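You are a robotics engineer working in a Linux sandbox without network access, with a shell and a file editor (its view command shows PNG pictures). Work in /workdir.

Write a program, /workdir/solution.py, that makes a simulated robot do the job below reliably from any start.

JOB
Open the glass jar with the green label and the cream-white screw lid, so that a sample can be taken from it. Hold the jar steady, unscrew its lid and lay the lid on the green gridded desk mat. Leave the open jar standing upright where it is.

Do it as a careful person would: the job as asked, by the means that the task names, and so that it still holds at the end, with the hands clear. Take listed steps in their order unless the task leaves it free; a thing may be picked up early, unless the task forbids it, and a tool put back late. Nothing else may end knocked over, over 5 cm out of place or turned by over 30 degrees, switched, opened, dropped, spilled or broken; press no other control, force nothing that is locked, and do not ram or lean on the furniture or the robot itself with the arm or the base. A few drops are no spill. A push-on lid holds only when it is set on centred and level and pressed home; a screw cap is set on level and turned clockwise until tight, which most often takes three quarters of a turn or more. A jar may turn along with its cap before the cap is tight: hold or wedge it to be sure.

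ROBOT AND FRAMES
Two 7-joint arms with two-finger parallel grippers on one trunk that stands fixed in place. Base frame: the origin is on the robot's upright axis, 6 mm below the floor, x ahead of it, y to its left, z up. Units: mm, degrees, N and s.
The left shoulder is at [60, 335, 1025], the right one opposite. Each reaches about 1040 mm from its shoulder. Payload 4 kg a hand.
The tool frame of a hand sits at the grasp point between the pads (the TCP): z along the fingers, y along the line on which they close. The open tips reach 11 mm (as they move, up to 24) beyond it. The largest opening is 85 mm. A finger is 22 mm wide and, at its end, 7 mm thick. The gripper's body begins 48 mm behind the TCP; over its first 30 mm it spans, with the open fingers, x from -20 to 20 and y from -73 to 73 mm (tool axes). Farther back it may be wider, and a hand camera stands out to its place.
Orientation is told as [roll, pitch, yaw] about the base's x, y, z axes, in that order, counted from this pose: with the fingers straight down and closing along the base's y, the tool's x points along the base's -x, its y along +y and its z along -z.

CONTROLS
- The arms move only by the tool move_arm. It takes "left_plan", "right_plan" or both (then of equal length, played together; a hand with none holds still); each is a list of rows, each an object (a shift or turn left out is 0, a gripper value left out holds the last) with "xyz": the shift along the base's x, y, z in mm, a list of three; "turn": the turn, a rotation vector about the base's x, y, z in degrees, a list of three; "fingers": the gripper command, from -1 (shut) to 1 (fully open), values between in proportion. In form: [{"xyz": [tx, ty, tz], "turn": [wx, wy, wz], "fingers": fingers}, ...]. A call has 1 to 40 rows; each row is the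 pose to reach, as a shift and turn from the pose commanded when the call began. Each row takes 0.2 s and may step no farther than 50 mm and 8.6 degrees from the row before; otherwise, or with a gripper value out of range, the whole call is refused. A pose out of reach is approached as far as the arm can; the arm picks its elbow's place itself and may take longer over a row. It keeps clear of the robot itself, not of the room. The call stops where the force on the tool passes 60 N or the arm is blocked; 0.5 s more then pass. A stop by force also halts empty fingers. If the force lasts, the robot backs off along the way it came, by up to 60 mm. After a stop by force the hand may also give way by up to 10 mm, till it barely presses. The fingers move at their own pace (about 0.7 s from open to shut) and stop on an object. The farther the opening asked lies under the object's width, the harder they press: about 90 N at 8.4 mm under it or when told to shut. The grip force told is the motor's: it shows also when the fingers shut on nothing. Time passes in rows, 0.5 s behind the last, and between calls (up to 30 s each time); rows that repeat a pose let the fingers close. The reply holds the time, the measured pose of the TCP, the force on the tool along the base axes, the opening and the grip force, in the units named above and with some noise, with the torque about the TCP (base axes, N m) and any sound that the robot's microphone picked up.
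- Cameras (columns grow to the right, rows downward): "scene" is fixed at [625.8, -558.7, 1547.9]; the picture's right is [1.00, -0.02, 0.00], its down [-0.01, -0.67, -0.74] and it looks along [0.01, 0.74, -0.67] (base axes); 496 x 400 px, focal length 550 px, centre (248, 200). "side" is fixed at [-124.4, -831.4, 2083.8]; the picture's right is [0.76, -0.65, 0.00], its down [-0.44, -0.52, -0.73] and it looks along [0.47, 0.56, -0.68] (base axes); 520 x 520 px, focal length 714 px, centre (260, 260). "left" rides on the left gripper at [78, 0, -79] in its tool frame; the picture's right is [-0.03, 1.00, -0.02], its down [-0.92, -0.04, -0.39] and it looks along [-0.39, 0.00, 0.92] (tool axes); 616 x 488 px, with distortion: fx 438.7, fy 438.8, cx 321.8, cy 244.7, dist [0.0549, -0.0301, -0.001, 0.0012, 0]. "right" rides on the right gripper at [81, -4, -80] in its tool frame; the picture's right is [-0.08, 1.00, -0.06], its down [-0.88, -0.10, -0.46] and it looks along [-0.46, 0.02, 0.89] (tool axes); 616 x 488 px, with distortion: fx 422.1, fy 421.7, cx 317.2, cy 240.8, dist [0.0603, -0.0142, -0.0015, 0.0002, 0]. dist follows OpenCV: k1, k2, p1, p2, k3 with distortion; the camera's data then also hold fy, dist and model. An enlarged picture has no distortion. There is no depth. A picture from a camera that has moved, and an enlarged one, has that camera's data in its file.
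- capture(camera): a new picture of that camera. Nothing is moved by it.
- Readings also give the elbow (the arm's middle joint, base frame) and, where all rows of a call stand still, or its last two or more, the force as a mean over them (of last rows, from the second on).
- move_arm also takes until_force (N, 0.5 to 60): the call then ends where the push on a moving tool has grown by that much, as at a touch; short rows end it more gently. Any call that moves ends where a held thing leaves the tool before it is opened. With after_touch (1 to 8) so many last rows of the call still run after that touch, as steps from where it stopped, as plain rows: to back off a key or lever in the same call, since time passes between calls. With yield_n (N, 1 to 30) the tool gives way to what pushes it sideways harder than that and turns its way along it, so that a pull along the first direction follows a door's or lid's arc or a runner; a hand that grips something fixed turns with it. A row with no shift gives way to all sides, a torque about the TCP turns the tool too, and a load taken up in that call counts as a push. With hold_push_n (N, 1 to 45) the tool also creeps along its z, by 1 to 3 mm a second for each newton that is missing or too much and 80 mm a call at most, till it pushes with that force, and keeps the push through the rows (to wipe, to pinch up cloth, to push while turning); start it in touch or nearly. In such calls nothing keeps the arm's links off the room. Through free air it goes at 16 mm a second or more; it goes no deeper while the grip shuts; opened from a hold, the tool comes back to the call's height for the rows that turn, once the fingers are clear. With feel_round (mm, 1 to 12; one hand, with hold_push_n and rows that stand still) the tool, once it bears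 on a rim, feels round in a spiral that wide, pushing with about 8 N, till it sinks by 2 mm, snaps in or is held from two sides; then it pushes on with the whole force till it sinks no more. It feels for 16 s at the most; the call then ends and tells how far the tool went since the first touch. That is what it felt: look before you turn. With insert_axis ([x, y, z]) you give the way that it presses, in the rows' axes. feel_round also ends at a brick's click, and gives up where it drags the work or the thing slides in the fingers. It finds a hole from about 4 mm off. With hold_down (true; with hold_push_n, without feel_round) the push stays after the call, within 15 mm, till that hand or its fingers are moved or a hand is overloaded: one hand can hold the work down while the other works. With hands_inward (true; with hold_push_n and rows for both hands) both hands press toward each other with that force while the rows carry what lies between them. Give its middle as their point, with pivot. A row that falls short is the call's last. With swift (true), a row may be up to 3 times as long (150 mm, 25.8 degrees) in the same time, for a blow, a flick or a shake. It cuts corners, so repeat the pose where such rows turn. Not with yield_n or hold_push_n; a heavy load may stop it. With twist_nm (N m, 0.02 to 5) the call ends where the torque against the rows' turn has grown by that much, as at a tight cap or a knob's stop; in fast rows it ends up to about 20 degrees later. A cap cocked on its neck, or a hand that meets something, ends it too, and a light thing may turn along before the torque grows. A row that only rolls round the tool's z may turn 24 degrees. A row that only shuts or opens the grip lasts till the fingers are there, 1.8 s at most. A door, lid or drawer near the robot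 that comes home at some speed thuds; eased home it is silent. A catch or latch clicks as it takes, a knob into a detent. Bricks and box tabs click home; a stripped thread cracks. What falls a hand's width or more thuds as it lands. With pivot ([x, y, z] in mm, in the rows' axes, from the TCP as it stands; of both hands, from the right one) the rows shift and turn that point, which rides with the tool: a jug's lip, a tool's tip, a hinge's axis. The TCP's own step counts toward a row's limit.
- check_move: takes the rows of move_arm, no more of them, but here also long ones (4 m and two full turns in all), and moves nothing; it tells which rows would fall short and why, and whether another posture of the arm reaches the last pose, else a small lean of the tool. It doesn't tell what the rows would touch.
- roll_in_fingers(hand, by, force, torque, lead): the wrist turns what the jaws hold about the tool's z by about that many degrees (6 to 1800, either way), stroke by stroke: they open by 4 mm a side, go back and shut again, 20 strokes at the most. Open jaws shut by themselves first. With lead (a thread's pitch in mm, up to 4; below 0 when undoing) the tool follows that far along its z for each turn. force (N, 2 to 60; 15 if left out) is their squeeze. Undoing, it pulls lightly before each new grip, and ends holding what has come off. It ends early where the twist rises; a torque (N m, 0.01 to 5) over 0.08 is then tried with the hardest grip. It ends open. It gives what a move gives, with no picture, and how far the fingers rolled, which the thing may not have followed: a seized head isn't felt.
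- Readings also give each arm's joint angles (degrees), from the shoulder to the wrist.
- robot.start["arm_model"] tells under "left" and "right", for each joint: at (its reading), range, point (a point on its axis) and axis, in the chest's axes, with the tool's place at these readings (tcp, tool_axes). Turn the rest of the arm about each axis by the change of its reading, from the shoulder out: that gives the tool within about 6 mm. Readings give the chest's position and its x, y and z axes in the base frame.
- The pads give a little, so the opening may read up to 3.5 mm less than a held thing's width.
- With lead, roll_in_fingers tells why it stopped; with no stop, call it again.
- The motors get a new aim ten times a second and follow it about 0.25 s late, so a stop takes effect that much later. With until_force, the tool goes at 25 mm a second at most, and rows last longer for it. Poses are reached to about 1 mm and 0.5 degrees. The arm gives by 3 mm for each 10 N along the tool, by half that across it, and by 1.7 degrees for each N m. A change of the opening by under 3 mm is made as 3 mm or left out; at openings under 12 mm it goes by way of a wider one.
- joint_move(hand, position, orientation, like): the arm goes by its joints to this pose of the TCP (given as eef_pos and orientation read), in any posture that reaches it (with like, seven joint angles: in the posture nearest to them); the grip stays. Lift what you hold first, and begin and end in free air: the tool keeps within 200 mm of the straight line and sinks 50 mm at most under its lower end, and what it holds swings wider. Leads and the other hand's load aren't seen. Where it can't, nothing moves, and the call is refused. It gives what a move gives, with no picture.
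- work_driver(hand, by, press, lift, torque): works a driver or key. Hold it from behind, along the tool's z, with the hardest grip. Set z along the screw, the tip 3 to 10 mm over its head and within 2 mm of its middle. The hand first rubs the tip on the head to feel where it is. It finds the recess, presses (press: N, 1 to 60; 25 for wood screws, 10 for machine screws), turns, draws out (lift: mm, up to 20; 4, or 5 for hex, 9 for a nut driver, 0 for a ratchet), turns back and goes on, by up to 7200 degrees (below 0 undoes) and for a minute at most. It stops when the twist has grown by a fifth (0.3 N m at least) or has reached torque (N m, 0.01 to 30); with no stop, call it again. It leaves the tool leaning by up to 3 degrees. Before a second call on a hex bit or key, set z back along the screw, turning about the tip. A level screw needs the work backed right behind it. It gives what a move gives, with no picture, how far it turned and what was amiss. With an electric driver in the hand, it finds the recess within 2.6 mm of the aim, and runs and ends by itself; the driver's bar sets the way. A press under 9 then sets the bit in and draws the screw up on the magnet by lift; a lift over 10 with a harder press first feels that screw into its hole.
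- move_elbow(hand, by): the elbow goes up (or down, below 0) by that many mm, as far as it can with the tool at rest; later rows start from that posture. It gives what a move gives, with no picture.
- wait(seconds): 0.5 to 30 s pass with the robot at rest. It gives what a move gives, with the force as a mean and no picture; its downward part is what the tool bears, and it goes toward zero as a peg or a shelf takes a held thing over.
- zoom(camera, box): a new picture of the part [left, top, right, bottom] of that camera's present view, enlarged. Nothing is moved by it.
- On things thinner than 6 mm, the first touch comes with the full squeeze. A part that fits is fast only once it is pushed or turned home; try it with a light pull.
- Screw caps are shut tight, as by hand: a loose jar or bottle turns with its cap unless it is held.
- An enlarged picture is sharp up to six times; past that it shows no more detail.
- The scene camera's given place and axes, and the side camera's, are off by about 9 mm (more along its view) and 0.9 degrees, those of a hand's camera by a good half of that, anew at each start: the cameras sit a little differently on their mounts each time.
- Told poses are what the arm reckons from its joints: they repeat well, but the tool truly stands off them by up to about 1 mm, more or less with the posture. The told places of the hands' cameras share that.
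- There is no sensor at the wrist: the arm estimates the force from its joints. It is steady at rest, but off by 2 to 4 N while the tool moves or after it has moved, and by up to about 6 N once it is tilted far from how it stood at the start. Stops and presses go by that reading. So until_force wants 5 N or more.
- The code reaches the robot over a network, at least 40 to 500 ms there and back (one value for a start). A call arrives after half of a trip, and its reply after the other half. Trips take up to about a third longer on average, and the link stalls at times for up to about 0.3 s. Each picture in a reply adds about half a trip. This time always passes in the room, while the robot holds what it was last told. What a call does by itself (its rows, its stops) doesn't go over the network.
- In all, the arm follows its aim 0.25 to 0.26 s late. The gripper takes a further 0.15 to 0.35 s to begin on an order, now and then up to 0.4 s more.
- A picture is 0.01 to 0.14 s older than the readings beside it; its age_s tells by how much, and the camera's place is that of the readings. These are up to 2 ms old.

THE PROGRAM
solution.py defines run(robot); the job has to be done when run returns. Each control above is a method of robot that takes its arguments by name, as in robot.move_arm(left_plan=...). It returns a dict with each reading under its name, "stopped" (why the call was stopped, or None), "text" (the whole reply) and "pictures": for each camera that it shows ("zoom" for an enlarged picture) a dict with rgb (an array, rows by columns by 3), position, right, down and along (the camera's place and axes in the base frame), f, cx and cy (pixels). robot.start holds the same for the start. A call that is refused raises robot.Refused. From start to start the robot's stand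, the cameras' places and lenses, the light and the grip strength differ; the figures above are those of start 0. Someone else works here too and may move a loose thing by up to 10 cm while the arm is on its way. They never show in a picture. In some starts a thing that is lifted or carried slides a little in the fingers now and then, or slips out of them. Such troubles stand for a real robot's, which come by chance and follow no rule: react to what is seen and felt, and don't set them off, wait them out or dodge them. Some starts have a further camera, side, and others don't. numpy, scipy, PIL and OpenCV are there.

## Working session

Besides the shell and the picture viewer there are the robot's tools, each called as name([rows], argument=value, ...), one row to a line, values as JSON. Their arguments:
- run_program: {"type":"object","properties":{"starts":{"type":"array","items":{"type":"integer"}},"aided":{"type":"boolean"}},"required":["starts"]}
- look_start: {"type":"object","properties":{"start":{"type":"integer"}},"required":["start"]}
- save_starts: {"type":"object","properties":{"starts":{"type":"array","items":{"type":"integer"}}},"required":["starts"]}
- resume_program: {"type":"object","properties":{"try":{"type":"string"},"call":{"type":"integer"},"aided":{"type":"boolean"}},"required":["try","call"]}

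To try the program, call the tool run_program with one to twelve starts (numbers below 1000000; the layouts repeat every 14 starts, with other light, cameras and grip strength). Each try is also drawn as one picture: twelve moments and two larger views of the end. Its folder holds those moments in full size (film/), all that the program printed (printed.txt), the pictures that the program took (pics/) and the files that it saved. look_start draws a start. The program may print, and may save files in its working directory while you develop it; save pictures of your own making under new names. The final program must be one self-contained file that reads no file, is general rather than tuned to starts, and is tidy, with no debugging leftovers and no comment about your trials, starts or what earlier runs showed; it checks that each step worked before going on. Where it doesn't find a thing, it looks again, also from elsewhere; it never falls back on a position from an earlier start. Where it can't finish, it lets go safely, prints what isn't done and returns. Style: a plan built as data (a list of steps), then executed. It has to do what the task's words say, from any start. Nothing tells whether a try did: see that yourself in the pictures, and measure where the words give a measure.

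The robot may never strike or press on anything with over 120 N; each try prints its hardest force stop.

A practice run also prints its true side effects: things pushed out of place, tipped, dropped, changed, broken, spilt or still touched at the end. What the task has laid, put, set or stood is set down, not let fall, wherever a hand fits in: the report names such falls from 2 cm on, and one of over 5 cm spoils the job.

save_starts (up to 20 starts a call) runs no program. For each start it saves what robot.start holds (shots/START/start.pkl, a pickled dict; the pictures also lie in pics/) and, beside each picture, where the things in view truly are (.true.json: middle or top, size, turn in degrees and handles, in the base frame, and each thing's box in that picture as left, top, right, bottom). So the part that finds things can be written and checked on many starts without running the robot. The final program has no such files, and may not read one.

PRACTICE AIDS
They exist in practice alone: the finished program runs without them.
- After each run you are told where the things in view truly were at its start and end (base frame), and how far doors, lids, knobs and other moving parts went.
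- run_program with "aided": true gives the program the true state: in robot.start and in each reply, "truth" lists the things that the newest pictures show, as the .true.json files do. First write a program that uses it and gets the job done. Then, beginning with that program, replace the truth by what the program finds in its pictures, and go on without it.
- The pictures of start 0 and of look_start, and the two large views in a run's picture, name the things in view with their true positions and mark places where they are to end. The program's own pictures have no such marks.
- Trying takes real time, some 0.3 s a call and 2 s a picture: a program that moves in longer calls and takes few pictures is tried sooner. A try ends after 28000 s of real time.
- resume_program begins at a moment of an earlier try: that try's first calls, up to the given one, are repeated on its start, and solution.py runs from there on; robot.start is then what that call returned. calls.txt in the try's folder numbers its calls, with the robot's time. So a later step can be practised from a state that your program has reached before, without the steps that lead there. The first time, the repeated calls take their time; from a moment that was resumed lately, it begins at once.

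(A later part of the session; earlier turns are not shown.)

resume_program(try="029_start22409", call=152, aided=true)

```text
start 22409: the program ran to its end; ended at 226 s after 0 calls; force stops 0; side effects: mayonnaise jar is still touched; mayonnaise jar/cap is still touched; picture: runs/032_start22409/film.png
truly, at the start (base frame, mm): mayonnaise jar middle [808.0, 19.0, 836.0], turned -84.0 degrees; colour pencil middle [780.0, -344.0, 770.0], turned 178.0 degrees; lid middle [808.0, 19.0, 891.0], turned -84.0 degrees; computer mouse middle [841.0, -115.0, 794.0], turned -14.0 degrees; desk thermometer middle [722.0, 230.0, 783.0], turned -84.0 degrees; gridded desk mat middle [840.0, -124.0, 766.0], turned -84.0 degrees; colour pencil middle [821.0, -382.0, 770.0], turned 162.0 degrees
truly, at the end (base frame, mm): mayonnaise jar middle [808.0, 19.0, 836.0], turned -84.0 degrees; lid middle [807.0, 21.0, 918.0], turned -137.0 degrees; drawing tablet middle [841.0, -70.0, 772.0], turned -83.0 degrees; computer mouse middle [841.0, -115.0, 794.0], turned -14.0 degrees; gridded desk mat middle [840.0, -124.0, 766.0], turned -84.0 degrees; keyboard space key middle [945.0, 108.0, 900.0], slid to -0.0 (shut 0.0, open 2.0); keyboard n key middle [970.0, 98.0, 900.0], slid to -0.0 (shut 0.0, open 2.0); keyboard b key middle [968.0, 116.0, 900.0], slid to -0.0 (shut 0.0, open 2.0); keyboard middle [991.0, 25.0, 891.0], turned -84.0 degrees; keyboard l key middle [993.0, 50.0, 900.0], slid to -0.0 (shut 0.0, open 2.0); keyboard m key middle [995.0, 32.0, 900.0], slid to -0.0 (shut 0.0, open 2.0); keyboard k key middle [991.0, 69.0, 900.0], slid to -0.0 (shut 0.0, open 2.0); keyboard j key middle [989.0, 87.0, 900.0], slid to -0.0 (shut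 0.0, open 2.0); keyboard h key middle [987.0, 106.0, 900.0], slid to -0.0 (shut 0.0, open 2.0); keyboard g key middle [985.0, 124.0, 900.0], slid to -0.0 (shut 0.0, open 2.0); keyboard p key middle [1013.0, 40.0, 900.0], slid to -0.0 (shut 0.0, open 2.0)
truly, parts that move: desk lamp head turns from -70 (shut) to 15 (open) degrees: -0 at the start, -0 to -0 on the way, -0 at the end; keyboard space key slides from 0 (shut) to 2 (open) mm: -0 at the start, -0 to -0 on the way, -0 at the end; keyboard n key slides from 0 (shut) to 2 (open) mm: -0 at the start, -0 to -0 on the way, -0 at the end; keyboard v key slides from 0 (shut) to 2 (open) mm: -0 at the start, -0 to -0 on the way, -0 at the end; keyboard j key slides from 0 (shut) to 2 (open) mm: -0 at the start, -0 to -0 on the way, -0 at the end; keyboard k key slides from 0 (shut) to 2 (open) mm: -0 at the start, -0 to -0 on the way, -0 at the end; keyboard l key slides from 0 (shut) to 2 (open) mm: -0 at the start, -0 to -0 on the way, -0 at the end; keyboard g key slides from 0 (shut) to 2 (open) mm: -0 at the start, -0 to -0 on the way, -0 at the end
{'stopped': None, 't': 225.9, 'left_eef_pos': [805.3, 21.4, 933.6], 'left_orientation': [0.1, 29.9, 145.0], 'left_ft_force': [1.0, 1.4, -1.3], 'left_wrist_torque': [-0.23, 0.22, 0.0], 'left_width': 66.3, 'left_grip_force': 0.1, 'left_joint angles': [33.6, 59.4, 44.0, 46.2, 125.4, -59.8, -142.8], 'left_elbow': [367.2, 134.0, 1234.8], 'right_eef_pos': [803.9, 11.5, 849.8], 'right_orientation': [0.9, 78.2, -114.8], 'right_ft_force': [-3.8, -1.2, -0.7], 'right_wrist_torque': [-0.06, 0.05, -0.51], 'right_width': 78.7, 'right_grip_force': 38.5, 'right_joint angles': [0.9, 74.4, -12.0, 63.7, -98.0, 52.9, 140.5], 'right_elbow': [465.0, -329.0, 1140.0], "left joints allow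 a turn about the tool's z of": [330.0, -30.0]}
[('mayonnaise jar', [808.0, 19.0, 836.0], [776.0, 896.0], -84.0, 0), ('lid', [807.0, 21.0, 918.0], [910.0, 926.0], -137.0, 0)]
```

resume_program(try="029_start22409", call=151, aided=true)

```text
start 22409: the program ran to its end; ended at 223 s after 0 calls; force stops 0; side effects: mayonnaise jar is still touched; mayonnaise jar/cap is still touched; picture: runs/033_start22409/film.png
truly, at the start (base frame, mm): mayonnaise jar middle [808.0, 19.0, 836.0], turned -84.0 degrees; colour pencil middle [780.0, -344.0, 770.0], turned 178.0 degrees; lid middle [808.0, 19.0, 891.0], turned -84.0 degrees; computer mouse middle [841.0, -115.0, 794.0], turned -14.0 degrees; desk thermometer middle [722.0, 230.0, 783.0], turned -84.0 degrees; gridded desk mat middle [840.0, -124.0, 766.0], turned -84.0 degrees; colour pencil middle [821.0, -382.0, 770.0], turned 162.0 degrees
truly, at the end (base frame, mm): mayonnaise jar middle [808.0, 20.0, 836.0], turned -84.0 degrees; lid middle [808.0, 20.0, 894.0], turned -140.0 degrees; drawing tablet middle [841.0, -70.0, 772.0], turned -83.0 degrees; computer mouse middle [841.0, -115.0, 794.0], turned -14.0 degrees; gridded desk mat middle [840.0, -124.0, 766.0], turned -84.0 degrees; keyboard space key middle [945.0, 108.0, 900.0], slid to -0.0 (shut 0.0, open 2.0); keyboard n key middle [970.0, 98.0, 900.0], slid to -0.0 (shut 0.0, open 2.0); keyboard middle [991.0, 25.0, 891.0], turned -84.0 degrees; keyboard b key middle [968.0, 116.0, 900.0], slid to -0.0 (shut 0.0, open 2.0); keyboard l key middle [993.0, 50.0, 900.0], slid to -0.0 (shut 0.0, open 2.0); keyboard m key middle [995.0, 32.0, 900.0], slid to -0.0 (shut 0.0, open 2.0); keyboard k key middle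 [991.0, 69.0, 900.0], slid to -0.0 (shut 0.0, open 2.0); keyboard j key middle [989.0, 87.0, 900.0], slid to -0.0 (shut 0.0, open 2.0); keyboard v key middle [965.0, 135.0, 900.0], slid to -0.0 (shut 0.0, open 2.0); keyboard h key middle [987.0, 106.0, 900.0], slid to -0.0 (shut 0.0, open 2.0); keyboard c key middle [963.0, 153.0, 900.0], slid to -0.0 (shut 0.0, open 2.0)
truly, parts that move: desk lamp head turns from -70 (shut) to 15 (open) degrees: -0 at the start, -0 to -0 on the way, -0 at the end; keyboard space key slides from 0 (shut) to 2 (open) mm: -0 at the start, -0 to -0 on the way, -0 at the end; keyboard n key slides from 0 (shut) to 2 (open) mm: -0 at the start, -0 to -0 on the way, -0 at the end; keyboard v key slides from 0 (shut) to 2 (open) mm: -0 at the start, -0 to -0 on the way, -0 at the end; keyboard j key slides from 0 (shut) to 2 (open) mm: -0 at the start, -0 to -0 on the way, -0 at the end; keyboard k key slides from 0 (shut) to 2 (open) mm: -0 at the start, -0 to -0 on the way, -0 at the end; keyboard l key slides from 0 (shut) to 2 (open) mm: -0 at the start, -0 to -0 on the way, -0 at the end; keyboard g key slides from 0 (shut) to 2 (open) mm: -0 at the start, -0 to -0 on the way, -0 at the end
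{'stopped': None, 't': 222.6, 'left_eef_pos': [805.4, 20.9, 909.3], 'left_orientation': [0.2, 29.9, 145.0], 'left_ft_force': [0.4, 0.5, 0.4], 'left_wrist_torque': [-0.22, 0.47, 0.01], 'left_width': 66.3, 'left_grip_force': 17.7, 'left_joint angles': [33.8, 60.5, 42.9, 48.3, 124.5, -57.0, -141.0], 'left_elbow': [370.0, 130.9, 1227.8], 'right_eef_pos': [803.8, 11.9, 849.9], 'right_orientation': [0.9, 78.2, -114.9], 'right_ft_force': [-2.5, -0.2, -1.5], 'right_wrist_torque': [0.12, 0.02, -0.5], 'right_width': 78.7, 'right_grip_force': 38.6, 'right_joint angles': [0.9, 74.3, -12.0, 63.6, -98.0, 52.9, 140.4], 'right_elbow': [465.0, -329.0, 1140.1], "left joints allow a turn about the tool's z of": [330.0, -30.0]}
[('mayonnaise jar', [808.0, 20.0, 836.0], [776.0, 896.0], -84.0, 0), ('lid', [808.0, 20.0, 894.0], [886.0, 902.0], -140.0, 0)]
```

resume_program(try="029_start22409", call=201, aided=true)

```text
start 22409: the program ran to its end; ended at 296 s after 0 calls; force stops 0; side effects: mayonnaise jar is still touched; mayonnaise jar/cap is still touched; picture: runs/034_start22409/film.png
truly, at the start (base frame, mm): mayonnaise jar middle [808.0, 19.0, 836.0], turned -84.0 degrees; colour pencil middle [780.0, -344.0, 770.0], turned 178.0 degrees; lid middle [808.0, 19.0, 891.0], turned -84.0 degrees; computer mouse middle [841.0, -115.0, 794.0], turned -14.0 degrees; desk thermometer middle [722.0, 230.0, 783.0], turned -84.0 degrees; gridded desk mat middle [840.0, -124.0, 766.0], turned -84.0 degrees; colour pencil middle [821.0, -382.0, 770.0], turned 162.0 degrees
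truly, at the end (base frame, mm): mayonnaise jar middle [808.0, 20.0, 840.0], turned -84.0 degrees; lid middle [804.0, 15.0, 900.0], turned -142.0 degrees; drawing tablet middle [841.0, -70.0, 772.0], turned -83.0 degrees; computer mouse middle [841.0, -115.0, 794.0], turned -14.0 degrees; gridded desk mat middle [840.0, -124.0, 766.0], turned -84.0 degrees; keyboard space key middle [945.0, 108.0, 900.0], slid to -0.0 (shut 0.0, open 2.0); keyboard n key middle [970.0, 98.0, 900.0], slid to -0.0 (shut 0.0, open 2.0); keyboard middle [991.0, 25.0, 891.0], turned -84.0 degrees; keyboard b key middle [968.0, 116.0, 900.0], slid to -0.0 (shut 0.0, open 2.0); keyboard m key middle [995.0, 32.0, 900.0], slid to -0.0 (shut 0.0, open 2.0); keyboard l key middle [993.0, 50.0, 900.0], slid to -0.0 (shut 0.0, open 2.0); keyboard k key middle [991.0, 69.0, 900.0], slid to -0.0 (shut 0.0, open 2.0); keyboard j key middle [989.0, 87.0, 900.0], slid to -0.0 (shut 0.0, open 2.0); keyboard v key middle [965.0, 135.0, 900.0], slid to -0.0 (shut 0.0, open 2.0); keyboard h key middle [987.0, 106.0, 900.0], slid to -0.0 (shut 0.0, open 2.0); keyboard c key middle [963.0, 153.0, 900.0], slid to -0.0 (shut 0.0, open 2.0)
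truly, parts that move: keyboard space key slides from 0 (shut) to 2 (open) mm: -0 at the start, -0 to -0 on the way, -0 at the end; keyboard n key slides from 0 (shut) to 2 (open) mm: -0 at the start, -0 to -0 on the way, -0 at the end; keyboard b key slides from 0 (shut) to 2 (open) mm: -0 at the start, -0 to -0 on the way, -0 at the end; keyboard l key slides from 0 (shut) to 2 (open) mm: -0 at the start, -0 to -0 on the way, -0 at the end; keyboard m key slides from 0 (shut) to 2 (open) mm: -0 at the start, -0 to -0 on the way, -0 at the end; keyboard k key slides from 0 (shut) to 2 (open) mm: -0 at the start, -0 to -0 on the way, -0 at the end; keyboard j key slides from 0 (shut) to 2 (open) mm: -0 at the start, -0 to -0 on the way, -0 at the end; keyboard h key slides from 0 (shut) to 2 (open) mm: -0 at the start, -0 to -0 on the way, -0 at the end
{'stopped': None, 't': 295.6, 'left_eef_pos': [802.1, 17.3, 915.8], 'left_orientation': [-0.4, 29.0, 145.5], 'left_ft_force': [4.0, 2.2, -10.9], 'left_wrist_torque': [-0.33, 0.13, -0.07], 'left_width': 68.8, 'left_grip_force': 22.3, 'left_joint angles': [28.7, 57.5, 24.5, 46.7, 145.5, -52.8, -150.7], 'left_elbow': [375.2, 164.0, 1248.8], 'right_eef_pos': [804.4, 13.1, 854.5], 'right_orientation': [0.6, 78.3, -115.0], 'right_ft_force': [-6.2, -2.4, 5.1], 'right_wrist_torque': [0.15, 0.15, -0.32], 'right_width': 78.7, 'right_grip_force': 38.5, 'right_joint angles': [7.1, 73.1, 1.4, 63.9, -107.2, 60.6, 137.9], 'right_elbow': [460.0, -286.0, 1147.0], "left joints allow a turn about the tool's z of": [340.0, -30.0]}
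[('mayonnaise jar', [808.0, 20.0, 840.0], [780.0, 900.0], -84.0, 0), ('lid', [804.0, 15.0, 900.0], [892.0, 909.0], -142.0, 0)]
```

resume_program(try="029_start22409", call=251, aided=true)

```text
start 22409: the program ran to its end; ended at 390 s after 0 calls; force stops 0; side effects: mayonnaise jar is still touched; mayonnaise jar/cap is still touched; picture: runs/035_start22409/film.png
truly, at the start (base frame, mm): mayonnaise jar middle [808.0, 19.0, 836.0], turned -84.0 degrees; colour pencil middle [780.0, -344.0, 770.0], turned 178.0 degrees; lid middle [808.0, 19.0, 891.0], turned -84.0 degrees; computer mouse middle [841.0, -115.0, 794.0], turned -14.0 degrees; desk thermometer middle [722.0, 230.0, 783.0], turned -84.0 degrees; gridded desk mat middle [840.0, -124.0, 766.0], turned -84.0 degrees; colour pencil middle [821.0, -382.0, 770.0], turned 162.0 degrees
truly, at the end (base frame, mm): mayonnaise jar middle [802.0, 9.0, 836.0], turned -66.0 degrees; lid middle [800.0, 4.0, 897.0], turned -124.0 degrees; drawing tablet middle [841.0, -70.0, 772.0], turned -83.0 degrees; computer mouse middle [841.0, -115.0, 794.0], turned -14.0 degrees; gridded desk mat middle [840.0, -124.0, 766.0], turned -84.0 degrees; keyboard space key middle [945.0, 108.0, 900.0], slid to -0.0 (shut 0.0, open 2.0); keyboard middle [991.0, 25.0, 891.0], turned -84.0 degrees; keyboard n key middle [970.0, 98.0, 900.0], slid to -0.0 (shut 0.0, open 2.0); keyboard m key middle [995.0, 32.0, 900.0], slid to -0.0 (shut 0.0, open 2.0); keyboard b key middle [968.0, 116.0, 900.0], slid to -0.0 (shut 0.0, open 2.0); keyboard l key middle [993.0, 50.0, 900.0], slid to -0.0 (shut 0.0, open 2.0); keyboard k key middle [991.0, 69.0, 900.0], slid to -0.0 (shut 0.0, open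 2.0); keyboard j key middle [989.0, 87.0, 900.0], slid to -0.0 (shut 0.0, open 2.0); keyboard v key middle [965.0, 135.0, 900.0], slid to -0.0 (shut 0.0, open 2.0); keyboard h key middle [987.0, 106.0, 900.0], slid to -0.0 (shut 0.0, open 2.0); thread spool middle [1009.0, 42.0, 805.0], turned -84.0 degrees
truly, parts that move: keyboard space key slides from 0 (shut) to 2 (open) mm: -0 at the start, -0 to -0 on the way, -0 at the end; keyboard n key slides from 0 (shut) to 2 (open) mm: -0 at the start, -0 to -0 on the way, -0 at the end; keyboard b key slides from 0 (shut) to 2 (open) mm: -0 at the start, -0 to -0 on the way, -0 at the end; keyboard m key slides from 0 (shut) to 2 (open) mm: -0 at the start, -0 to -0 on the way, -0 at the end; keyboard l key slides from 0 (shut) to 2 (open) mm: -0 at the start, -0 to -0 on the way, -0 at the end; keyboard k key slides from 0 (shut) to 2 (open) mm: -0 at the start, -0 to -0 on the way, -0 at the end; keyboard j key slides from 0 (shut) to 2 (open) mm: -0 at the start, -0 to -0 on the way, -0 at the end; keyboard v key slides from 0 (shut) to 2 (open) mm: -0 at the start, -0 to -0 on the way, -0 at the end
{'stopped': 'stopped in row 3 (left hand): the torque grew by the amount asked; the commanded pose is now the measured one', 't': 390.0, 'left_eef_pos': [795.2, 11.0, 905.4], 'left_orientation': [-1.0, 75.2, 129.8], 'left_ft_force': [1.1, 0.9, -2.1], 'left_wrist_torque': [-0.1, 0.38, 0.44], 'left_width': 67.6, 'left_grip_force': 38.7, 'left_joint angles': [4.5, 60.1, -8.9, 84.2, 55.5, -45.1, -24.4], 'left_elbow': [423.2, 306.0, 1235.8], 'right_eef_pos': [802.2, 8.0, 849.9], 'right_orientation': [1.1, 77.5, -106.4], 'right_ft_force': [-3.1, -0.4, -0.8], 'right_wrist_torque': [-0.04, -0.06, -1.01], 'right_width': 77.2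, 'right_grip_force': 33.2, 'right_joint angles': [5.8, 77.2, 4.0, 52.4, -97.5, 67.2, 128.1], 'right_elbow': [469.0, -294.0, 1117.0], "left joints allow a turn about the tool's z of": [310.0, -360.0], 'stopped in row 3 (left hand)': 'the torque grew by the amount asked; the commanded pose is now the measured one'}
[('mayonnaise jar', [802.0, 9.0, 836.0], [776.0, 896.0], -67.0, 0), ('lid', [800.0, 4.0, 897.0], [889.0, 906.0], -124.0, 0)]
```

```bash
cd /workdir && cat > solution.py <<'E'
def run(robot):
    def show(s):
        c=robot.capture(camera='right')
        print(s['t'],s['stopped'],s['left_width'],s['left_grip_force'],s['left_eef_pos'],[(t['centre'],t['yaw'],t['tilt']) for t in c.get('truth') or [] if t['name']=='lid'])
    show(robot.move_arm(left_plan=[{'fingers':2*59.3/85-1}]))
    show(robot.move_arm(left_plan=[{'xyz':[0,0,2]}]))
    show(robot.move_arm(left_plan=[{'xyz':[0,15,0]},{'xyz':[0,30,0]}]))
E
```

```text
(no output)
```

resume_program(try="029_start22409", call=152, aided=true)

```text
start 22409: the program ran to its end; ended at 231 s after 6 calls; force stops 0; side effects: mayonnaise jar is still touched; mayonnaise jar/cap is still touched; picture: runs/036_start22409/film.png
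truly, at the start (base frame, mm): mayonnaise jar middle [808.0, 19.0, 836.0], turned -84.0 degrees; colour pencil middle [780.0, -344.0, 770.0], turned 178.0 degrees; lid middle [808.0, 19.0, 891.0], turned -84.0 degrees; computer mouse middle [841.0, -115.0, 794.0], turned -14.0 degrees; desk thermometer middle [722.0, 230.0, 783.0], turned -84.0 degrees; gridded desk mat middle [840.0, -124.0, 766.0], turned -84.0 degrees; colour pencil middle [821.0, -382.0, 770.0], turned 162.0 degrees
truly, at the end (base frame, mm): mayonnaise jar middle [808.0, 19.0, 836.0], turned -84.0 degrees; lid middle [808.0, 50.0, 919.0], turned -140.0 degrees; drawing tablet middle [841.0, -70.0, 772.0], turned -83.0 degrees; computer mouse middle [841.0, -115.0, 794.0], turned -14.0 degrees; keyboard space key middle [945.0, 108.0, 900.0], slid to -0.0 (shut 0.0, open 2.0); gridded desk mat middle [840.0, -124.0, 766.0], turned -84.0 degrees; keyboard n key middle [970.0, 98.0, 900.0], slid to -0.0 (shut 0.0, open 2.0); keyboard b key middle [968.0, 116.0, 900.0], slid to -0.0 (shut 0.0, open 2.0); keyboard v key middle [965.0, 135.0, 900.0], slid to -0.0 (shut 0.0, open 2.0); keyboard k key middle [991.0, 69.0, 900.0], slid to -0.0 (shut 0.0, open 2.0); keyboard j key middle [989.0, 87.0, 900.0], slid to -0.0 (shut 0.0, open 2.0); keyboard c key middle [963.0, 153.0, 900.0], slid to -0.0 (shut 0.0, open 2.0); keyboard l key middle [993.0, 50.0, 900.0], slid to -0.0 (shut 0.0, open 2.0); keyboard middle [991.0, 25.0, 891.0], turned -84.0 degrees; keyboard h key middle [987.0, 106.0, 900.0], slid to -0.0 (shut 0.0, open 2.0); keyboard m key middle [995.0, 32.0, 900.0], slid to -0.0 (shut 0.0, open 2.0)
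truly, parts that move: keyboard space key slides from 0 (shut) to 2 (open) mm: -0 at the start, -0 to -0 on the way, -0 at the end; keyboard n key slides from 0 (shut) to 2 (open) mm: -0 at the start, -0 to -0 on the way, -0 at the end; keyboard b key slides from 0 (shut) to 2 (open) mm: -0 at the start, -0 to -0 on the way, -0 at the end; keyboard l key slides from 0 (shut) to 2 (open) mm: -0 at the start, -0 to -0 on the way, -0 at the end; keyboard m key slides from 0 (shut) to 2 (open) mm: -0 at the start, -0 to -0 on the way, -0 at the end; keyboard k key slides from 0 (shut) to 2 (open) mm: -0 at the start, -0 to -0 on the way, -0 at the end; keyboard j key slides from 0 (shut) to 2 (open) mm: -0 at the start, -0 to -0 on the way, -0 at the end; keyboard v key slides from 0 (shut) to 2 (open) mm: -0 at the start, -0 to -0 on the way, -0 at the end
227.6 None 66.3 22.7 [805.3, 21.5, 933.7] [([808.0, 20.0, 918.0], -140.0, 0)]
229.0 None 66.3 23.6 [805.2, 21.5, 934.8] [([808.0, 20.0, 920.0], -140.0, 0)]
230.6 None 66.3 22.9 [805.4, 51.2, 935.2] [([808.0, 51.0, 919.0], -140.0, 0)]
```

```bash
cd /workdir && awk '{printf "%s:%s:%s ", $1,$2,substr($4,1,6)}' runs/029_start29407/calls.txt | sed 's/move_a/m/g; s/captur/CAP/g; s/move_e/ELB/g'; ls runs/029_start29407 runs/029_start29407/film; cat runs/029_start29407/printed.txt; grep -v -E "s (move_arm|capture|move_elbow)$" runs/029_start29407/calls.txt | head
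```

```text
1:0.1:CAP 2:0.2:CAP 3:0.3:CAP 4:0.4:CAP 5:2.6:m 6:4.1:m 7:4.2:CAP 8:4.3:CAP 9:4.4:CAP 10:8.1:m 11:8.2:CAP 12:10.4:m 13:10.5:CAP 14:12.7:m 15:12.7:CAP 16:15.1:m 17:15.2:CAP 18:17.4:m 19:17.4:CAP 20:19.6:m 21:19.7:CAP 22:21.7:m 23:21.8:CAP 24:22.9:m 25:23.9:m 26:24.8:m 27:25.9:m 28:27.0:m 29:27.9:ELB 30:28.8:m 31:30.1:ELB 32:31.8:m 33:33.0:ELB 34:34.0:m 35:35.2:ELB 36:35.3:CAP 37:35.4:CAP 38:43.4:m 39:45.0:ELB 40:45.9:m 41:47.1:ELB 42:48.2:m 43:49.1:ELB 44:49.1:CAP 45:49.2:CAP 46:51.5:m 47:51.5:CAP 48:51.6:CAP 49:54.2:m 50:56.4:m 51:58.2:m 52:59.6:m 53:60.5:m 54:61.5:m 55:62.4:ELB 56:63.5:m 57:64.7:ELB 58:65.8:m 59:67.6:ELB 60:68.6:m 61:69.5:ELB 62:70.4:m 63:71.3:ELB 64:71.3:CAP 65:71.4:CAP 66:72.9:m 67:75.3:m 68:77.2:m 69:79.1:m 70:80.3:m 71:81.4:m 72:83.0:m 73:84.2:m 74:85.4:m 75:86.6:ELB 76:87.8:m 77:89.7:m 78:91.4:m 79:92.6:m 80:93.7:m 81:95.5:m 82:96.8:m 83:98.0:m 84:99.2:m 85:101.2:m 86:103.0:m 87:104.1:m 88:105.3:m 89:106.6:m 90:107.8:m 91:109.2:m 92:110.0:ELB 93:111.2:m 94:112.0:ELB 95:113.9:m 96:115.7:m 97:116.9:m 98:118.0:m 99:119.6:m 100:120.9:m 101:122.3:m 102:123.7:ELB 103:124.8:m 104:126.7:m 105:128.4:m 106:129.6:m 107:130.8:m 108:132.3:m 109:133.5:m 110:134.7:m 111:135.8:m 112:136.6:m 113:138.4:m 114:140.2:m 115:141.4:m 116:142.5:m 117:144.2:m 118:145.6:m 119:146.7:m 120:147.9:m 121:148.6:m 122:150.5:m 123:152.2:m 124:153.4:m 125:154.6:m 126:156.2:m 127:157.3:m 128:158.6:m 129:159.8:m 130:160.6:ELB 131:162.5:m 132:164.3:m 133:165.4:m 134:166.6:m 135:168.2:m 136:169.5:m 137:170.6:m 138:171.5:ELB 139:172.7:m 140:173.9:ELB 141:174.6:m 142:176.5:m 143:178.4:m 144:179.5:m 145:180.7:m 146:182.3:m 147:183.4:m 148:184.7:m 149:185.9:m 150:186.7:m 151:188.5:m 152:190.3:m 153:191.4:m 154:192.6:m 155:194.4:m 156:195.5:m 157:196.7:m 158:197.6:ELB 159:198.7:m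 160:199.6:ELB 161:200.3:m 162:202.2:m 163:204.0:m 164:205.2:m 165:206.5:m 166:207.7:m 167:208.8:m 168:210.0:m 169:211.2:ELB 170:212.4:m 171:212.4:CAP 172:212.5:CAP 173:215.1:m 174:215.8:m 175:217.0:m 176:220.1:m 177:224.2:m 178:230.2:m 179:231.3:m 180:234.4:m 181:235.2:m 182:235.2:CAP 183:235.3:CAP 184:236.8:m 185:242.3:m 186:243.5:m 187:247.2:m 188:248.9:m 189:249.9:m 190:250.9:m 191:252.0:m 192:253.0:m 193:254.1:m 194:254.2:CAP 195:254.3:CAP 196:255.6:m 197:256.4:m 198:256.4:CAP 199:256.5:CAP runs/029_start29407:
calls.txt
film
film.png
pics
printed.txt
solution.py

runs/029_start29407/film:
00_0s.png
01_17s.png
02_34s.png
03_54s.png
04_70s.png
05_90s.png
06_114s.png
07_136s.png
08_161s.png
09_190s.png
10_224s.png
11_257s.png
Done: the jar stands open and its lid lies on the mat.
```

```bash
cd /workdir && cat > solution.py <<'E'
def run(robot):
    s=robot.start
    print({k:v for k,v in s.items() if k not in('text','truth','pictures','arm_model') and not k.startswith('chest') and 'mean' not in k and 'torque' not in k})
E
```

```text
(no output)
```

resume_program(try="029_start29407", call=170)

```text
start 29407: the program ran to its end; ended at 212 s after 0 calls; force stops 1, the hardest at 60 N; side effects: mayonnaise jar is still touched; picture: runs/037_start29407/film.png
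truly, at the start (base frame, mm): mayonnaise jar middle [881.0, 109.0, 904.0], turned -41.0 degrees; key case middle [606.0, 505.0, 1288.0], turned -41.0 degrees
truly, at the end (base frame, mm): mayonnaise jar middle [882.0, 110.0, 904.0], turned -41.0 degrees; lid middle [882.0, 110.0, 973.0], turned -113.0 degrees; drawing tablet middle [970.0, 66.0, 827.0], turned -40.0 degrees; computer mouse middle [999.0, 32.0, 853.0], turned 29.0 degrees; keyboard space key middle [926.0, 280.0, 965.0], slid to -0.0 (shut 0.0, open 3.0); gridded desk mat middle [1011.0, 19.0, 821.0], turned -41.0 degrees; keyboard n key middle [953.0, 289.0, 965.0], slid to -0.0 (shut 0.0, open 3.0); keyboard middle [1023.0, 247.0, 956.0], turned -41.0 degrees; keyboard b key middle [938.0, 303.0, 965.0], slid to -0.0 (shut 0.0, open 3.0); keyboard l key middle [1006.0, 269.0, 965.0], slid to -0.0 (shut 0.0, open 3.0); keyboard m key middle [1021.0, 256.0, 965.0], slid to -0.0 (shut 0.0, open 3.0); keyboard k key middle [991.0, 282.0, 965.0], slid to -0.0 (shut 0.0, open 3.0); keyboard j key middle [976.0, 295.0, 965.0], slid to -0.0 (shut 0.0, open 3.0); keyboard v key middle [923.0, 316.0, 965.0], slid to -0.0 (shut 0.0, open 3.0); keyboard h key middle [961.0, 309.0, 965.0], slid to -0.0 (shut 0.0, open 3.0); keyboard c key middle [908.0, 329.0, 965.0], slid to -0.0 (shut 0.0, open 3.0)
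truly, parts that move: keyboard w key slides from 0 (shut) to 3 (open) mm: -0 at the start, -0 to -0 on the way, -0 at the end; keyboard space key slides from 0 (shut) to 3 (open) mm: -0 at the start, -0 to -0 on the way, -0 at the end; keyboard c key slides from 0 (shut) to 3 (open) mm: -0 at the start, -0 to -0 on the way, -0 at the end; keyboard v key slides from 0 (shut) to 3 (open) mm: -0 at the start, -0 to -0 on the way, -0 at the end; keyboard x key slides from 0 (shut) to 3 (open) mm: -0 at the start, -0 to -0 on the way, -0 at the end; keyboard b key slides from 0 (shut) to 3 (open) mm: -0 at the start, -0 to -0 on the way, -0 at the end; keyboard n key slides from 0 (shut) to 3 (open) mm: -0 at the start, -0 to -0 on the way, -0 at the end; keyboard f key slides from 0 (shut) to 3 (open) mm: -0 at the start, -0 to -0 on the way, -0 at the end
{'stopped': None, 't': 212.4, 'left_eef_pos': [877.7, 112.3, 980.3], 'left_orientation': [0.4, 74.9, 135.4], 'left_ft_force': [-0.7, -0.7, 0.7], 'left_width': 82.8, 'left_grip_force': 0.1, 'left_joint angles': [-1.8, 57.9, -4.7, 69.1, 75.6, -42.5, -51.6], 'left_elbow': [416.0, 347.0, 1249.1], 'right_eef_pos': [877.0, 98.9, 920.8], 'right_orientation': [-0.1, 78.3, -113.2], 'right_ft_force': [-1.5, 0.1, -6.9], 'right_width': 81.5, 'right_grip_force': 70.1, 'right_joint angles': [9.7, 82.4, -11.9, 26.7, -77.7, 50.1, 104.5], 'right_elbow': [472.0, -264.9, 1082.0], "left joints allow a turn about the tool's z of": [240.0, -120.0], 'stops so far': '1, the hardest at 60 N'}
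```

View /workdir/runs/029_start29407/film.png

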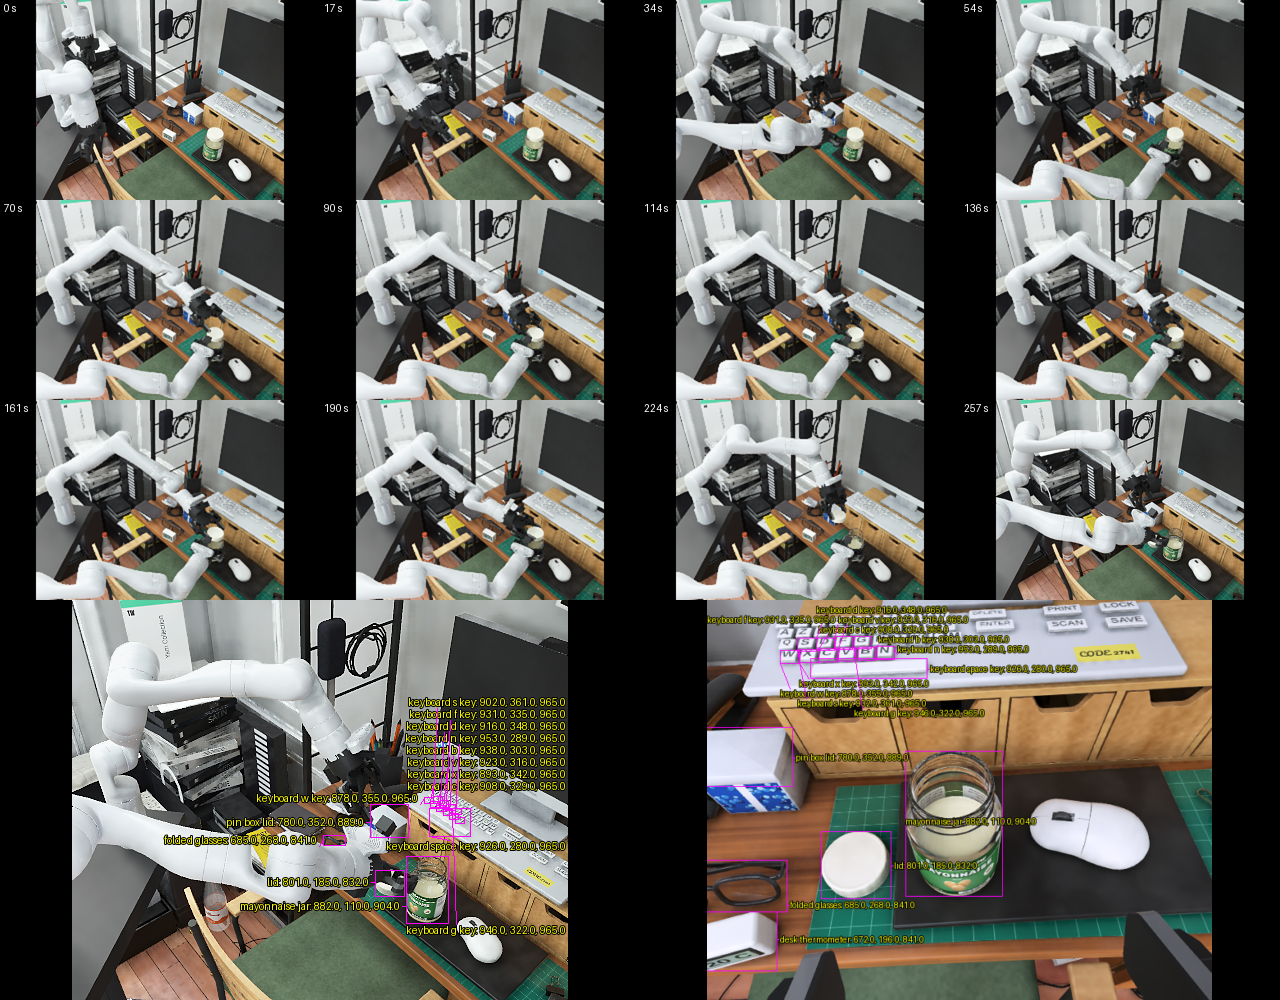

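resume_program(try="029_start29407", call=66)

```text
start 29407: the program ran to its end; ended at 73 s after 0 calls; force stops 0; side effects: mayonnaise jar is still touched; picture: runs/038_start29407/film.png
truly, at the start (base frame, mm): mayonnaise jar middle [881.0, 109.0, 904.0], turned -41.0 degrees; key case middle [606.0, 505.0, 1288.0], turned -41.0 degrees
truly, at the end (base frame, mm): mayonnaise jar middle [881.0, 110.0, 904.0], turned -41.0 degrees; lid middle [881.0, 110.0, 970.0], turned -41.0 degrees; drawing tablet middle [970.0, 66.0, 827.0], turned -40.0 degrees; computer mouse middle [999.0, 32.0, 853.0], turned 29.0 degrees; keyboard space key middle [926.0, 280.0, 965.0], slid to -0.0 (shut 0.0, open 3.0); gridded desk mat middle [1011.0, 19.0, 821.0], turned -41.0 degrees; keyboard n key middle [953.0, 289.0, 965.0], slid to -0.0 (shut 0.0, open 3.0); keyboard b key middle [938.0, 303.0, 965.0], slid to -0.0 (shut 0.0, open 3.0); keyboard middle [1023.0, 247.0, 956.0], turned -41.0 degrees; keyboard l key middle [1006.0, 269.0, 965.0], slid to -0.0 (shut 0.0, open 3.0); keyboard m key middle [1021.0, 256.0, 965.0], slid to -0.0 (shut 0.0, open 3.0); keyboard k key middle [991.0, 282.0, 965.0], slid to -0.0 (shut 0.0, open 3.0); keyboard j key middle [976.0, 295.0, 965.0], slid to -0.0 (shut 0.0, open 3.0); keyboard v key middle [923.0, 316.0, 965.0], slid to -0.0 (shut 0.0, open 3.0); keyboard h key middle [961.0, 309.0, 965.0], slid to -0.0 (shut 0.0, open 3.0); keyboard c key middle [908.0, 329.0, 965.0], slid to -0.0 (shut 0.0, open 3.0)
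truly, parts that move: keyboard w key slides from 0 (shut) to 3 (open) mm: -0 at the start, -0 to -0 on the way, -0 at the end; keyboard space key slides from 0 (shut) to 3 (open) mm: -0 at the start, -0 to -0 on the way, -0 at the end; keyboard c key slides from 0 (shut) to 3 (open) mm: -0 at the start, -0 to -0 on the way, -0 at the end; keyboard v key slides from 0 (shut) to 3 (open) mm: -0 at the start, -0 to -0 on the way, -0 at the end; keyboard x key slides from 0 (shut) to 3 (open) mm: -0 at the start, -0 to -0 on the way, -0 at the end; keyboard b key slides from 0 (shut) to 3 (open) mm: -0 at the start, -0 to -0 on the way, -0 at the end; keyboard n key slides from 0 (shut) to 3 (open) mm: -0 at the start, -0 to -0 on the way, -0 at the end; keyboard f key slides from 0 (shut) to 3 (open) mm: -0 at the start, -0 to -0 on the way, -0 at the end
{'stopped': None, 't': 72.9, 'left_eef_pos': [877.6, 110.7, 1021.6], 'left_orientation': [-0.3, 75.0, 135.0], 'left_ft_force': [-2.0, -1.4, 0.8], 'left_width': 82.5, 'left_grip_force': 0.1, 'left_joint angles': [-4.7, 54.9, -11.4, 68.3, 82.6, -37.7, -56.2], 'left_elbow': [402.0, 364.0, 1267.9], 'right_eef_pos': [875.8, 98.6, 921.7], 'right_orientation': [0.8, 77.9, -112.0], 'right_ft_force': [-0.5, -1.3, -6.5], 'right_width': 81.5, 'right_grip_force': 71.1, 'right_joint angles': [9.8, 82.2, -11.2, 26.5, -77.4, 50.6, 103.8], 'right_elbow': [472.1, -264.1, 1083.0], "left joints allow a turn about the tool's z of": [240.0, -120.0]}
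```

resume_program(try="029_start29407", call=164)

```text
start 29407: the program ran to its end; ended at 205 s after 0 calls; force stops 0; side effects: mayonnaise jar is still touched; mayonnaise jar/cap is still touched; picture: runs/039_start29407/film.png
truly, at the start (base frame, mm): mayonnaise jar middle [881.0, 109.0, 904.0], turned -41.0 degrees; key case middle [606.0, 505.0, 1288.0], turned -41.0 degrees
truly, at the end (base frame, mm): mayonnaise jar middle [881.0, 110.0, 904.0], turned -41.0 degrees; lid middle [882.0, 110.0, 980.0], turned -113.0 degrees; drawing tablet middle [970.0, 66.0, 827.0], turned -40.0 degrees; computer mouse middle [999.0, 32.0, 853.0], turned 29.0 degrees; keyboard space key middle [926.0, 280.0, 965.0], slid to -0.0 (shut 0.0, open 3.0); gridded desk mat middle [1011.0, 19.0, 821.0], turned -41.0 degrees; keyboard n key middle [953.0, 289.0, 965.0], slid to -0.0 (shut 0.0, open 3.0); keyboard middle [1023.0, 247.0, 956.0], turned -41.0 degrees; keyboard b key middle [938.0, 303.0, 965.0], slid to -0.0 (shut 0.0, open 3.0); keyboard l key middle [1006.0, 269.0, 965.0], slid to -0.0 (shut 0.0, open 3.0); keyboard m key middle [1021.0, 256.0, 965.0], slid to -0.0 (shut 0.0, open 3.0); keyboard k key middle [991.0, 282.0, 965.0], slid to -0.0 (shut 0.0, open 3.0); keyboard j key middle [976.0, 295.0, 965.0], slid to -0.0 (shut 0.0, open 3.0); keyboard v key middle [923.0, 316.0, 965.0], slid to -0.0 (shut 0.0, open 3.0); keyboard h key middle [961.0, 309.0, 965.0], slid to -0.0 (shut 0.0, open 3.0); keyboard c key middle [908.0, 329.0, 965.0], slid to -0.0 (shut 0.0, open 3.0)
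truly, parts that move: keyboard space key slides from 0 (shut) to 3 (open) mm: -0 at the start, -0 to -0 on the way, -0 at the end; keyboard n key slides from 0 (shut) to 3 (open) mm: -0 at the start, -0 to -0 on the way, -0 at the end; keyboard b key slides from 0 (shut) to 3 (open) mm: -0 at the start, -0 to -0 on the way, -0 at the end; keyboard l key slides from 0 (shut) to 3 (open) mm: -0 at the start, -0 to -0 on the way, -0 at the end; keyboard m key slides from 0 (shut) to 3 (open) mm: -0 at the start, -0 to -0 on the way, -0 at the end; keyboard k key slides from 0 (shut) to 3 (open) mm: -0 at the start, -0 to -0 on the way, -0 at the end; keyboard j key slides from 0 (shut) to 3 (open) mm: -0 at the start, -0 to -0 on the way, -0 at the end; keyboard v key slides from 0 (shut) to 3 (open) mm: -0 at the start, -0 to -0 on the way, -0 at the end
{'stopped': None, 't': 205.2, 'left_eef_pos': [877.8, 111.0, 986.4], 'left_orientation': [0.6, 75.1, 161.6], 'left_ft_force': [-1.3, -0.2, -0.3], 'left_width': 71.2, 'left_grip_force': 69.6, 'left_joint angles': [14.8, 51.0, 3.8, 84.3, 13.6, -31.3, -13.0], 'left_elbow': [378.0, 251.0, 1289.1], 'right_eef_pos': [875.8, 98.9, 921.5], 'right_orientation': [0.7, 78.1, -112.1], 'right_ft_force': [0.5, 0.7, -5.4], 'right_width': 81.5, 'right_grip_force': 70.3, 'right_joint angles': [9.8, 82.3, -11.5, 26.5, -77.4, 50.5, 104.1], 'right_elbow': [472.0, -264.9, 1082.0], "left joints allow a turn about the tool's z of": [350.0, -350.0]}
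```

resume_program(try="029_start29407", call=165)

```text
start 29407: the program ran to its end; ended at 206 s after 0 calls; force stops 0; side effects: mayonnaise jar is still touched; mayonnaise jar/cap is still touched; picture: runs/040_start29407/film.png
truly, at the start (base frame, mm): mayonnaise jar middle [881.0, 109.0, 904.0], turned -41.0 degrees; key case middle [606.0, 505.0, 1288.0], turned -41.0 degrees
truly, at the end (base frame, mm): mayonnaise jar middle [880.0, 110.0, 904.0], turned -41.0 degrees; lid middle [880.0, 110.0, 973.0], turned -119.0 degrees; drawing tablet middle [970.0, 66.0, 827.0], turned -40.0 degrees; computer mouse middle [999.0, 32.0, 853.0], turned 29.0 degrees; keyboard space key middle [926.0, 280.0, 965.0], slid to -0.0 (shut 0.0, open 3.0); gridded desk mat middle [1011.0, 19.0, 821.0], turned -41.0 degrees; keyboard n key middle [953.0, 289.0, 965.0], slid to -0.0 (shut 0.0, open 3.0); keyboard middle [1023.0, 247.0, 956.0], turned -41.0 degrees; keyboard b key middle [938.0, 303.0, 965.0], slid to -0.0 (shut 0.0, open 3.0); keyboard l key middle [1006.0, 269.0, 965.0], slid to -0.0 (shut 0.0, open 3.0); keyboard m key middle [1021.0, 256.0, 965.0], slid to -0.0 (shut 0.0, open 3.0); keyboard k key middle [991.0, 282.0, 965.0], slid to -0.0 (shut 0.0, open 3.0); keyboard j key middle [976.0, 295.0, 965.0], slid to -0.0 (shut 0.0, open 3.0); keyboard v key middle [923.0, 316.0, 965.0], slid to -0.0 (shut 0.0, open 3.0); keyboard h key middle [961.0, 309.0, 965.0], slid to -0.0 (shut 0.0, open 3.0); keyboard c key middle [908.0, 329.0, 965.0], slid to -0.0 (shut 0.0, open 3.0)
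truly, parts that move: keyboard space key slides from 0 (shut) to 3 (open) mm: -0 at the start, -0 to -0 on the way, -0 at the end; keyboard n key slides from 0 (shut) to 3 (open) mm: -0 at the start, -0 to -0 on the way, -0 at the end; keyboard b key slides from 0 (shut) to 3 (open) mm: -0 at the start, -0 to -0 on the way, -0 at the end; keyboard l key slides from 0 (shut) to 3 (open) mm: -0 at the start, -0 to -0 on the way, -0 at the end; keyboard m key slides from 0 (shut) to 3 (open) mm: -0 at the start, -0 to -0 on the way, -0 at the end; keyboard k key slides from 0 (shut) to 3 (open) mm: -0 at the start, -0 to -0 on the way, -0 at the end; keyboard j key slides from 0 (shut) to 3 (open) mm: -0 at the start, -0 to -0 on the way, -0 at the end; keyboard v key slides from 0 (shut) to 3 (open) mm: -0 at the start, -0 to -0 on the way, -0 at the end
{'stopped': None, 't': 206.4, 'left_eef_pos': [877.9, 110.6, 979.4], 'left_orientation': [-0.3, 75.3, 160.7], 'left_ft_force': [0.0, -1.9, -1.7], 'left_width': 70.5, 'left_grip_force': 63.9, 'left_joint angles': [15.0, 51.8, 4.1, 84.4, 13.2, -32.5, -12.6], 'left_elbow': [381.0, 249.0, 1285.1], 'right_eef_pos': [875.0, 99.2, 921.3], 'right_orientation': [-0.1, 77.9, -112.7], 'right_ft_force': [-2.8, 0.6, -4.7], 'right_width': 81.1, 'right_grip_force': 69.8, 'right_joint angles': [9.8, 82.3, -11.3, 26.3, -77.1, 50.8, 103.6], 'right_elbow': [472.0, -263.9, 1082.0], "left joints allow a turn about the tool's z of": [350.0, -350.0]}
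```

resume_program(try="029_start29407", call=166)

```text
start 29407: the program ran to its end; ended at 208 s after 0 calls; force stops 1, the hardest at 60 N; side effects: mayonnaise jar is still touched; picture: runs/041_start29407/film.png
truly, at the start (base frame, mm): mayonnaise jar middle [881.0, 109.0, 904.0], turned -41.0 degrees; key case middle [606.0, 505.0, 1288.0], turned -41.0 degrees
truly, at the end (base frame, mm): mayonnaise jar middle [882.0, 110.0, 904.0], turned -41.0 degrees; lid middle [882.0, 110.0, 973.0], turned -113.0 degrees; drawing tablet middle [970.0, 66.0, 827.0], turned -40.0 degrees; computer mouse middle [999.0, 32.0, 853.0], turned 29.0 degrees; keyboard space key middle [926.0, 280.0, 965.0], slid to -0.0 (shut 0.0, open 3.0); gridded desk mat middle [1011.0, 19.0, 821.0], turned -41.0 degrees; keyboard n key middle [953.0, 289.0, 965.0], slid to -0.0 (shut 0.0, open 3.0); keyboard middle [1023.0, 247.0, 956.0], turned -41.0 degrees; keyboard b key middle [938.0, 303.0, 965.0], slid to -0.0 (shut 0.0, open 3.0); keyboard l key middle [1006.0, 269.0, 965.0], slid to -0.0 (shut 0.0, open 3.0); keyboard m key middle [1021.0, 256.0, 965.0], slid to -0.0 (shut 0.0, open 3.0); keyboard k key middle [991.0, 282.0, 965.0], slid to -0.0 (shut 0.0, open 3.0); keyboard j key middle [976.0, 295.0, 965.0], slid to -0.0 (shut 0.0, open 3.0); keyboard v key middle [923.0, 316.0, 965.0], slid to -0.0 (shut 0.0, open 3.0); keyboard h key middle [961.0, 309.0, 965.0], slid to -0.0 (shut 0.0, open 3.0); keyboard c key middle [908.0, 329.0, 965.0], slid to -0.0 (shut 0.0, open 3.0)
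truly, parts that move: keyboard space key slides from 0 (shut) to 3 (open) mm: -0 at the start, -0 to -0 on the way, -0 at the end; keyboard n key slides from 0 (shut) to 3 (open) mm: -0 at the start, -0 to -0 on the way, -0 at the end; keyboard b key slides from 0 (shut) to 3 (open) mm: -0 at the start, -0 to -0 on the way, -0 at the end; keyboard l key slides from 0 (shut) to 3 (open) mm: -0 at the start, -0 to -0 on the way, -0 at the end; keyboard m key slides from 0 (shut) to 3 (open) mm: -0 at the start, -0 to -0 on the way, -0 at the end; keyboard k key slides from 0 (shut) to 3 (open) mm: -0 at the start, -0 to -0 on the way, -0 at the end; keyboard j key slides from 0 (shut) to 3 (open) mm: -0 at the start, -0 to -0 on the way, -0 at the end; keyboard v key slides from 0 (shut) to 3 (open) mm: -0 at the start, -0 to -0 on the way, -0 at the end
{'stopped': None, 't': 207.7, 'left_eef_pos': [876.7, 110.8, 980.4], 'left_orientation': [-0.2, 75.0, 160.8], 'left_ft_force': [-1.4, 0.3, 0.1], 'left_width': 82.8, 'left_grip_force': 0.1, 'left_joint angles': [15.0, 51.5, 4.0, 84.6, 13.3, -31.9, -12.7], 'left_elbow': [379.0, 250.0, 1286.9], 'right_eef_pos': [876.9, 99.0, 920.9], 'right_orientation': [-0.3, 78.3, -113.4], 'right_ft_force': [-2.0, 0.2, -6.1], 'right_width': 81.5, 'right_grip_force': 70.8, 'right_joint angles': [9.7, 82.4, -11.9, 26.7, -77.7, 50.1, 104.4], 'right_elbow': [472.1, -265.1, 1082.0], "left joints allow a turn about the tool's z of": [350.0, -350.0], 'stops so far': '1, the hardest at 60 N'}
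```

```bash
cd /workdir && cat > solution.py <<'E'
import numpy as np
def run(robot):
    def show(n,s):
        c=robot.capture(camera='scene')
        print(n,s['t'],s['stopped'],s['left_width'],s['left_grip_force'],s['left_eef_pos'],s['left_ft_force'],s['right_eef_pos'],[(t['centre'],t['yaw'],t['tilt']) for t in c.get('truth') or [] if t['name'] in('lid','mayonnaise jar')])
    robot.capture(camera='right');robot.capture(camera='left')
    h=np.radians(-35);f=np.array([np.cos(h),np.sin(h),0]);s=np.array([-f[1],f[0],0])
    for n,ax in (('f',f),('s',s)):
        for k in 1,-2,1:
            show(n+str(k),robot.move_arm(left_plan=[{'turn':(ax*k*6*i/4).tolist()} for i in (1,2,3,4)]))
    show('up',robot.move_arm(left_plan=[{'xyz':[0,0,3*i]} for i in range(1,7)]))
E
```

```text
(no output)
```

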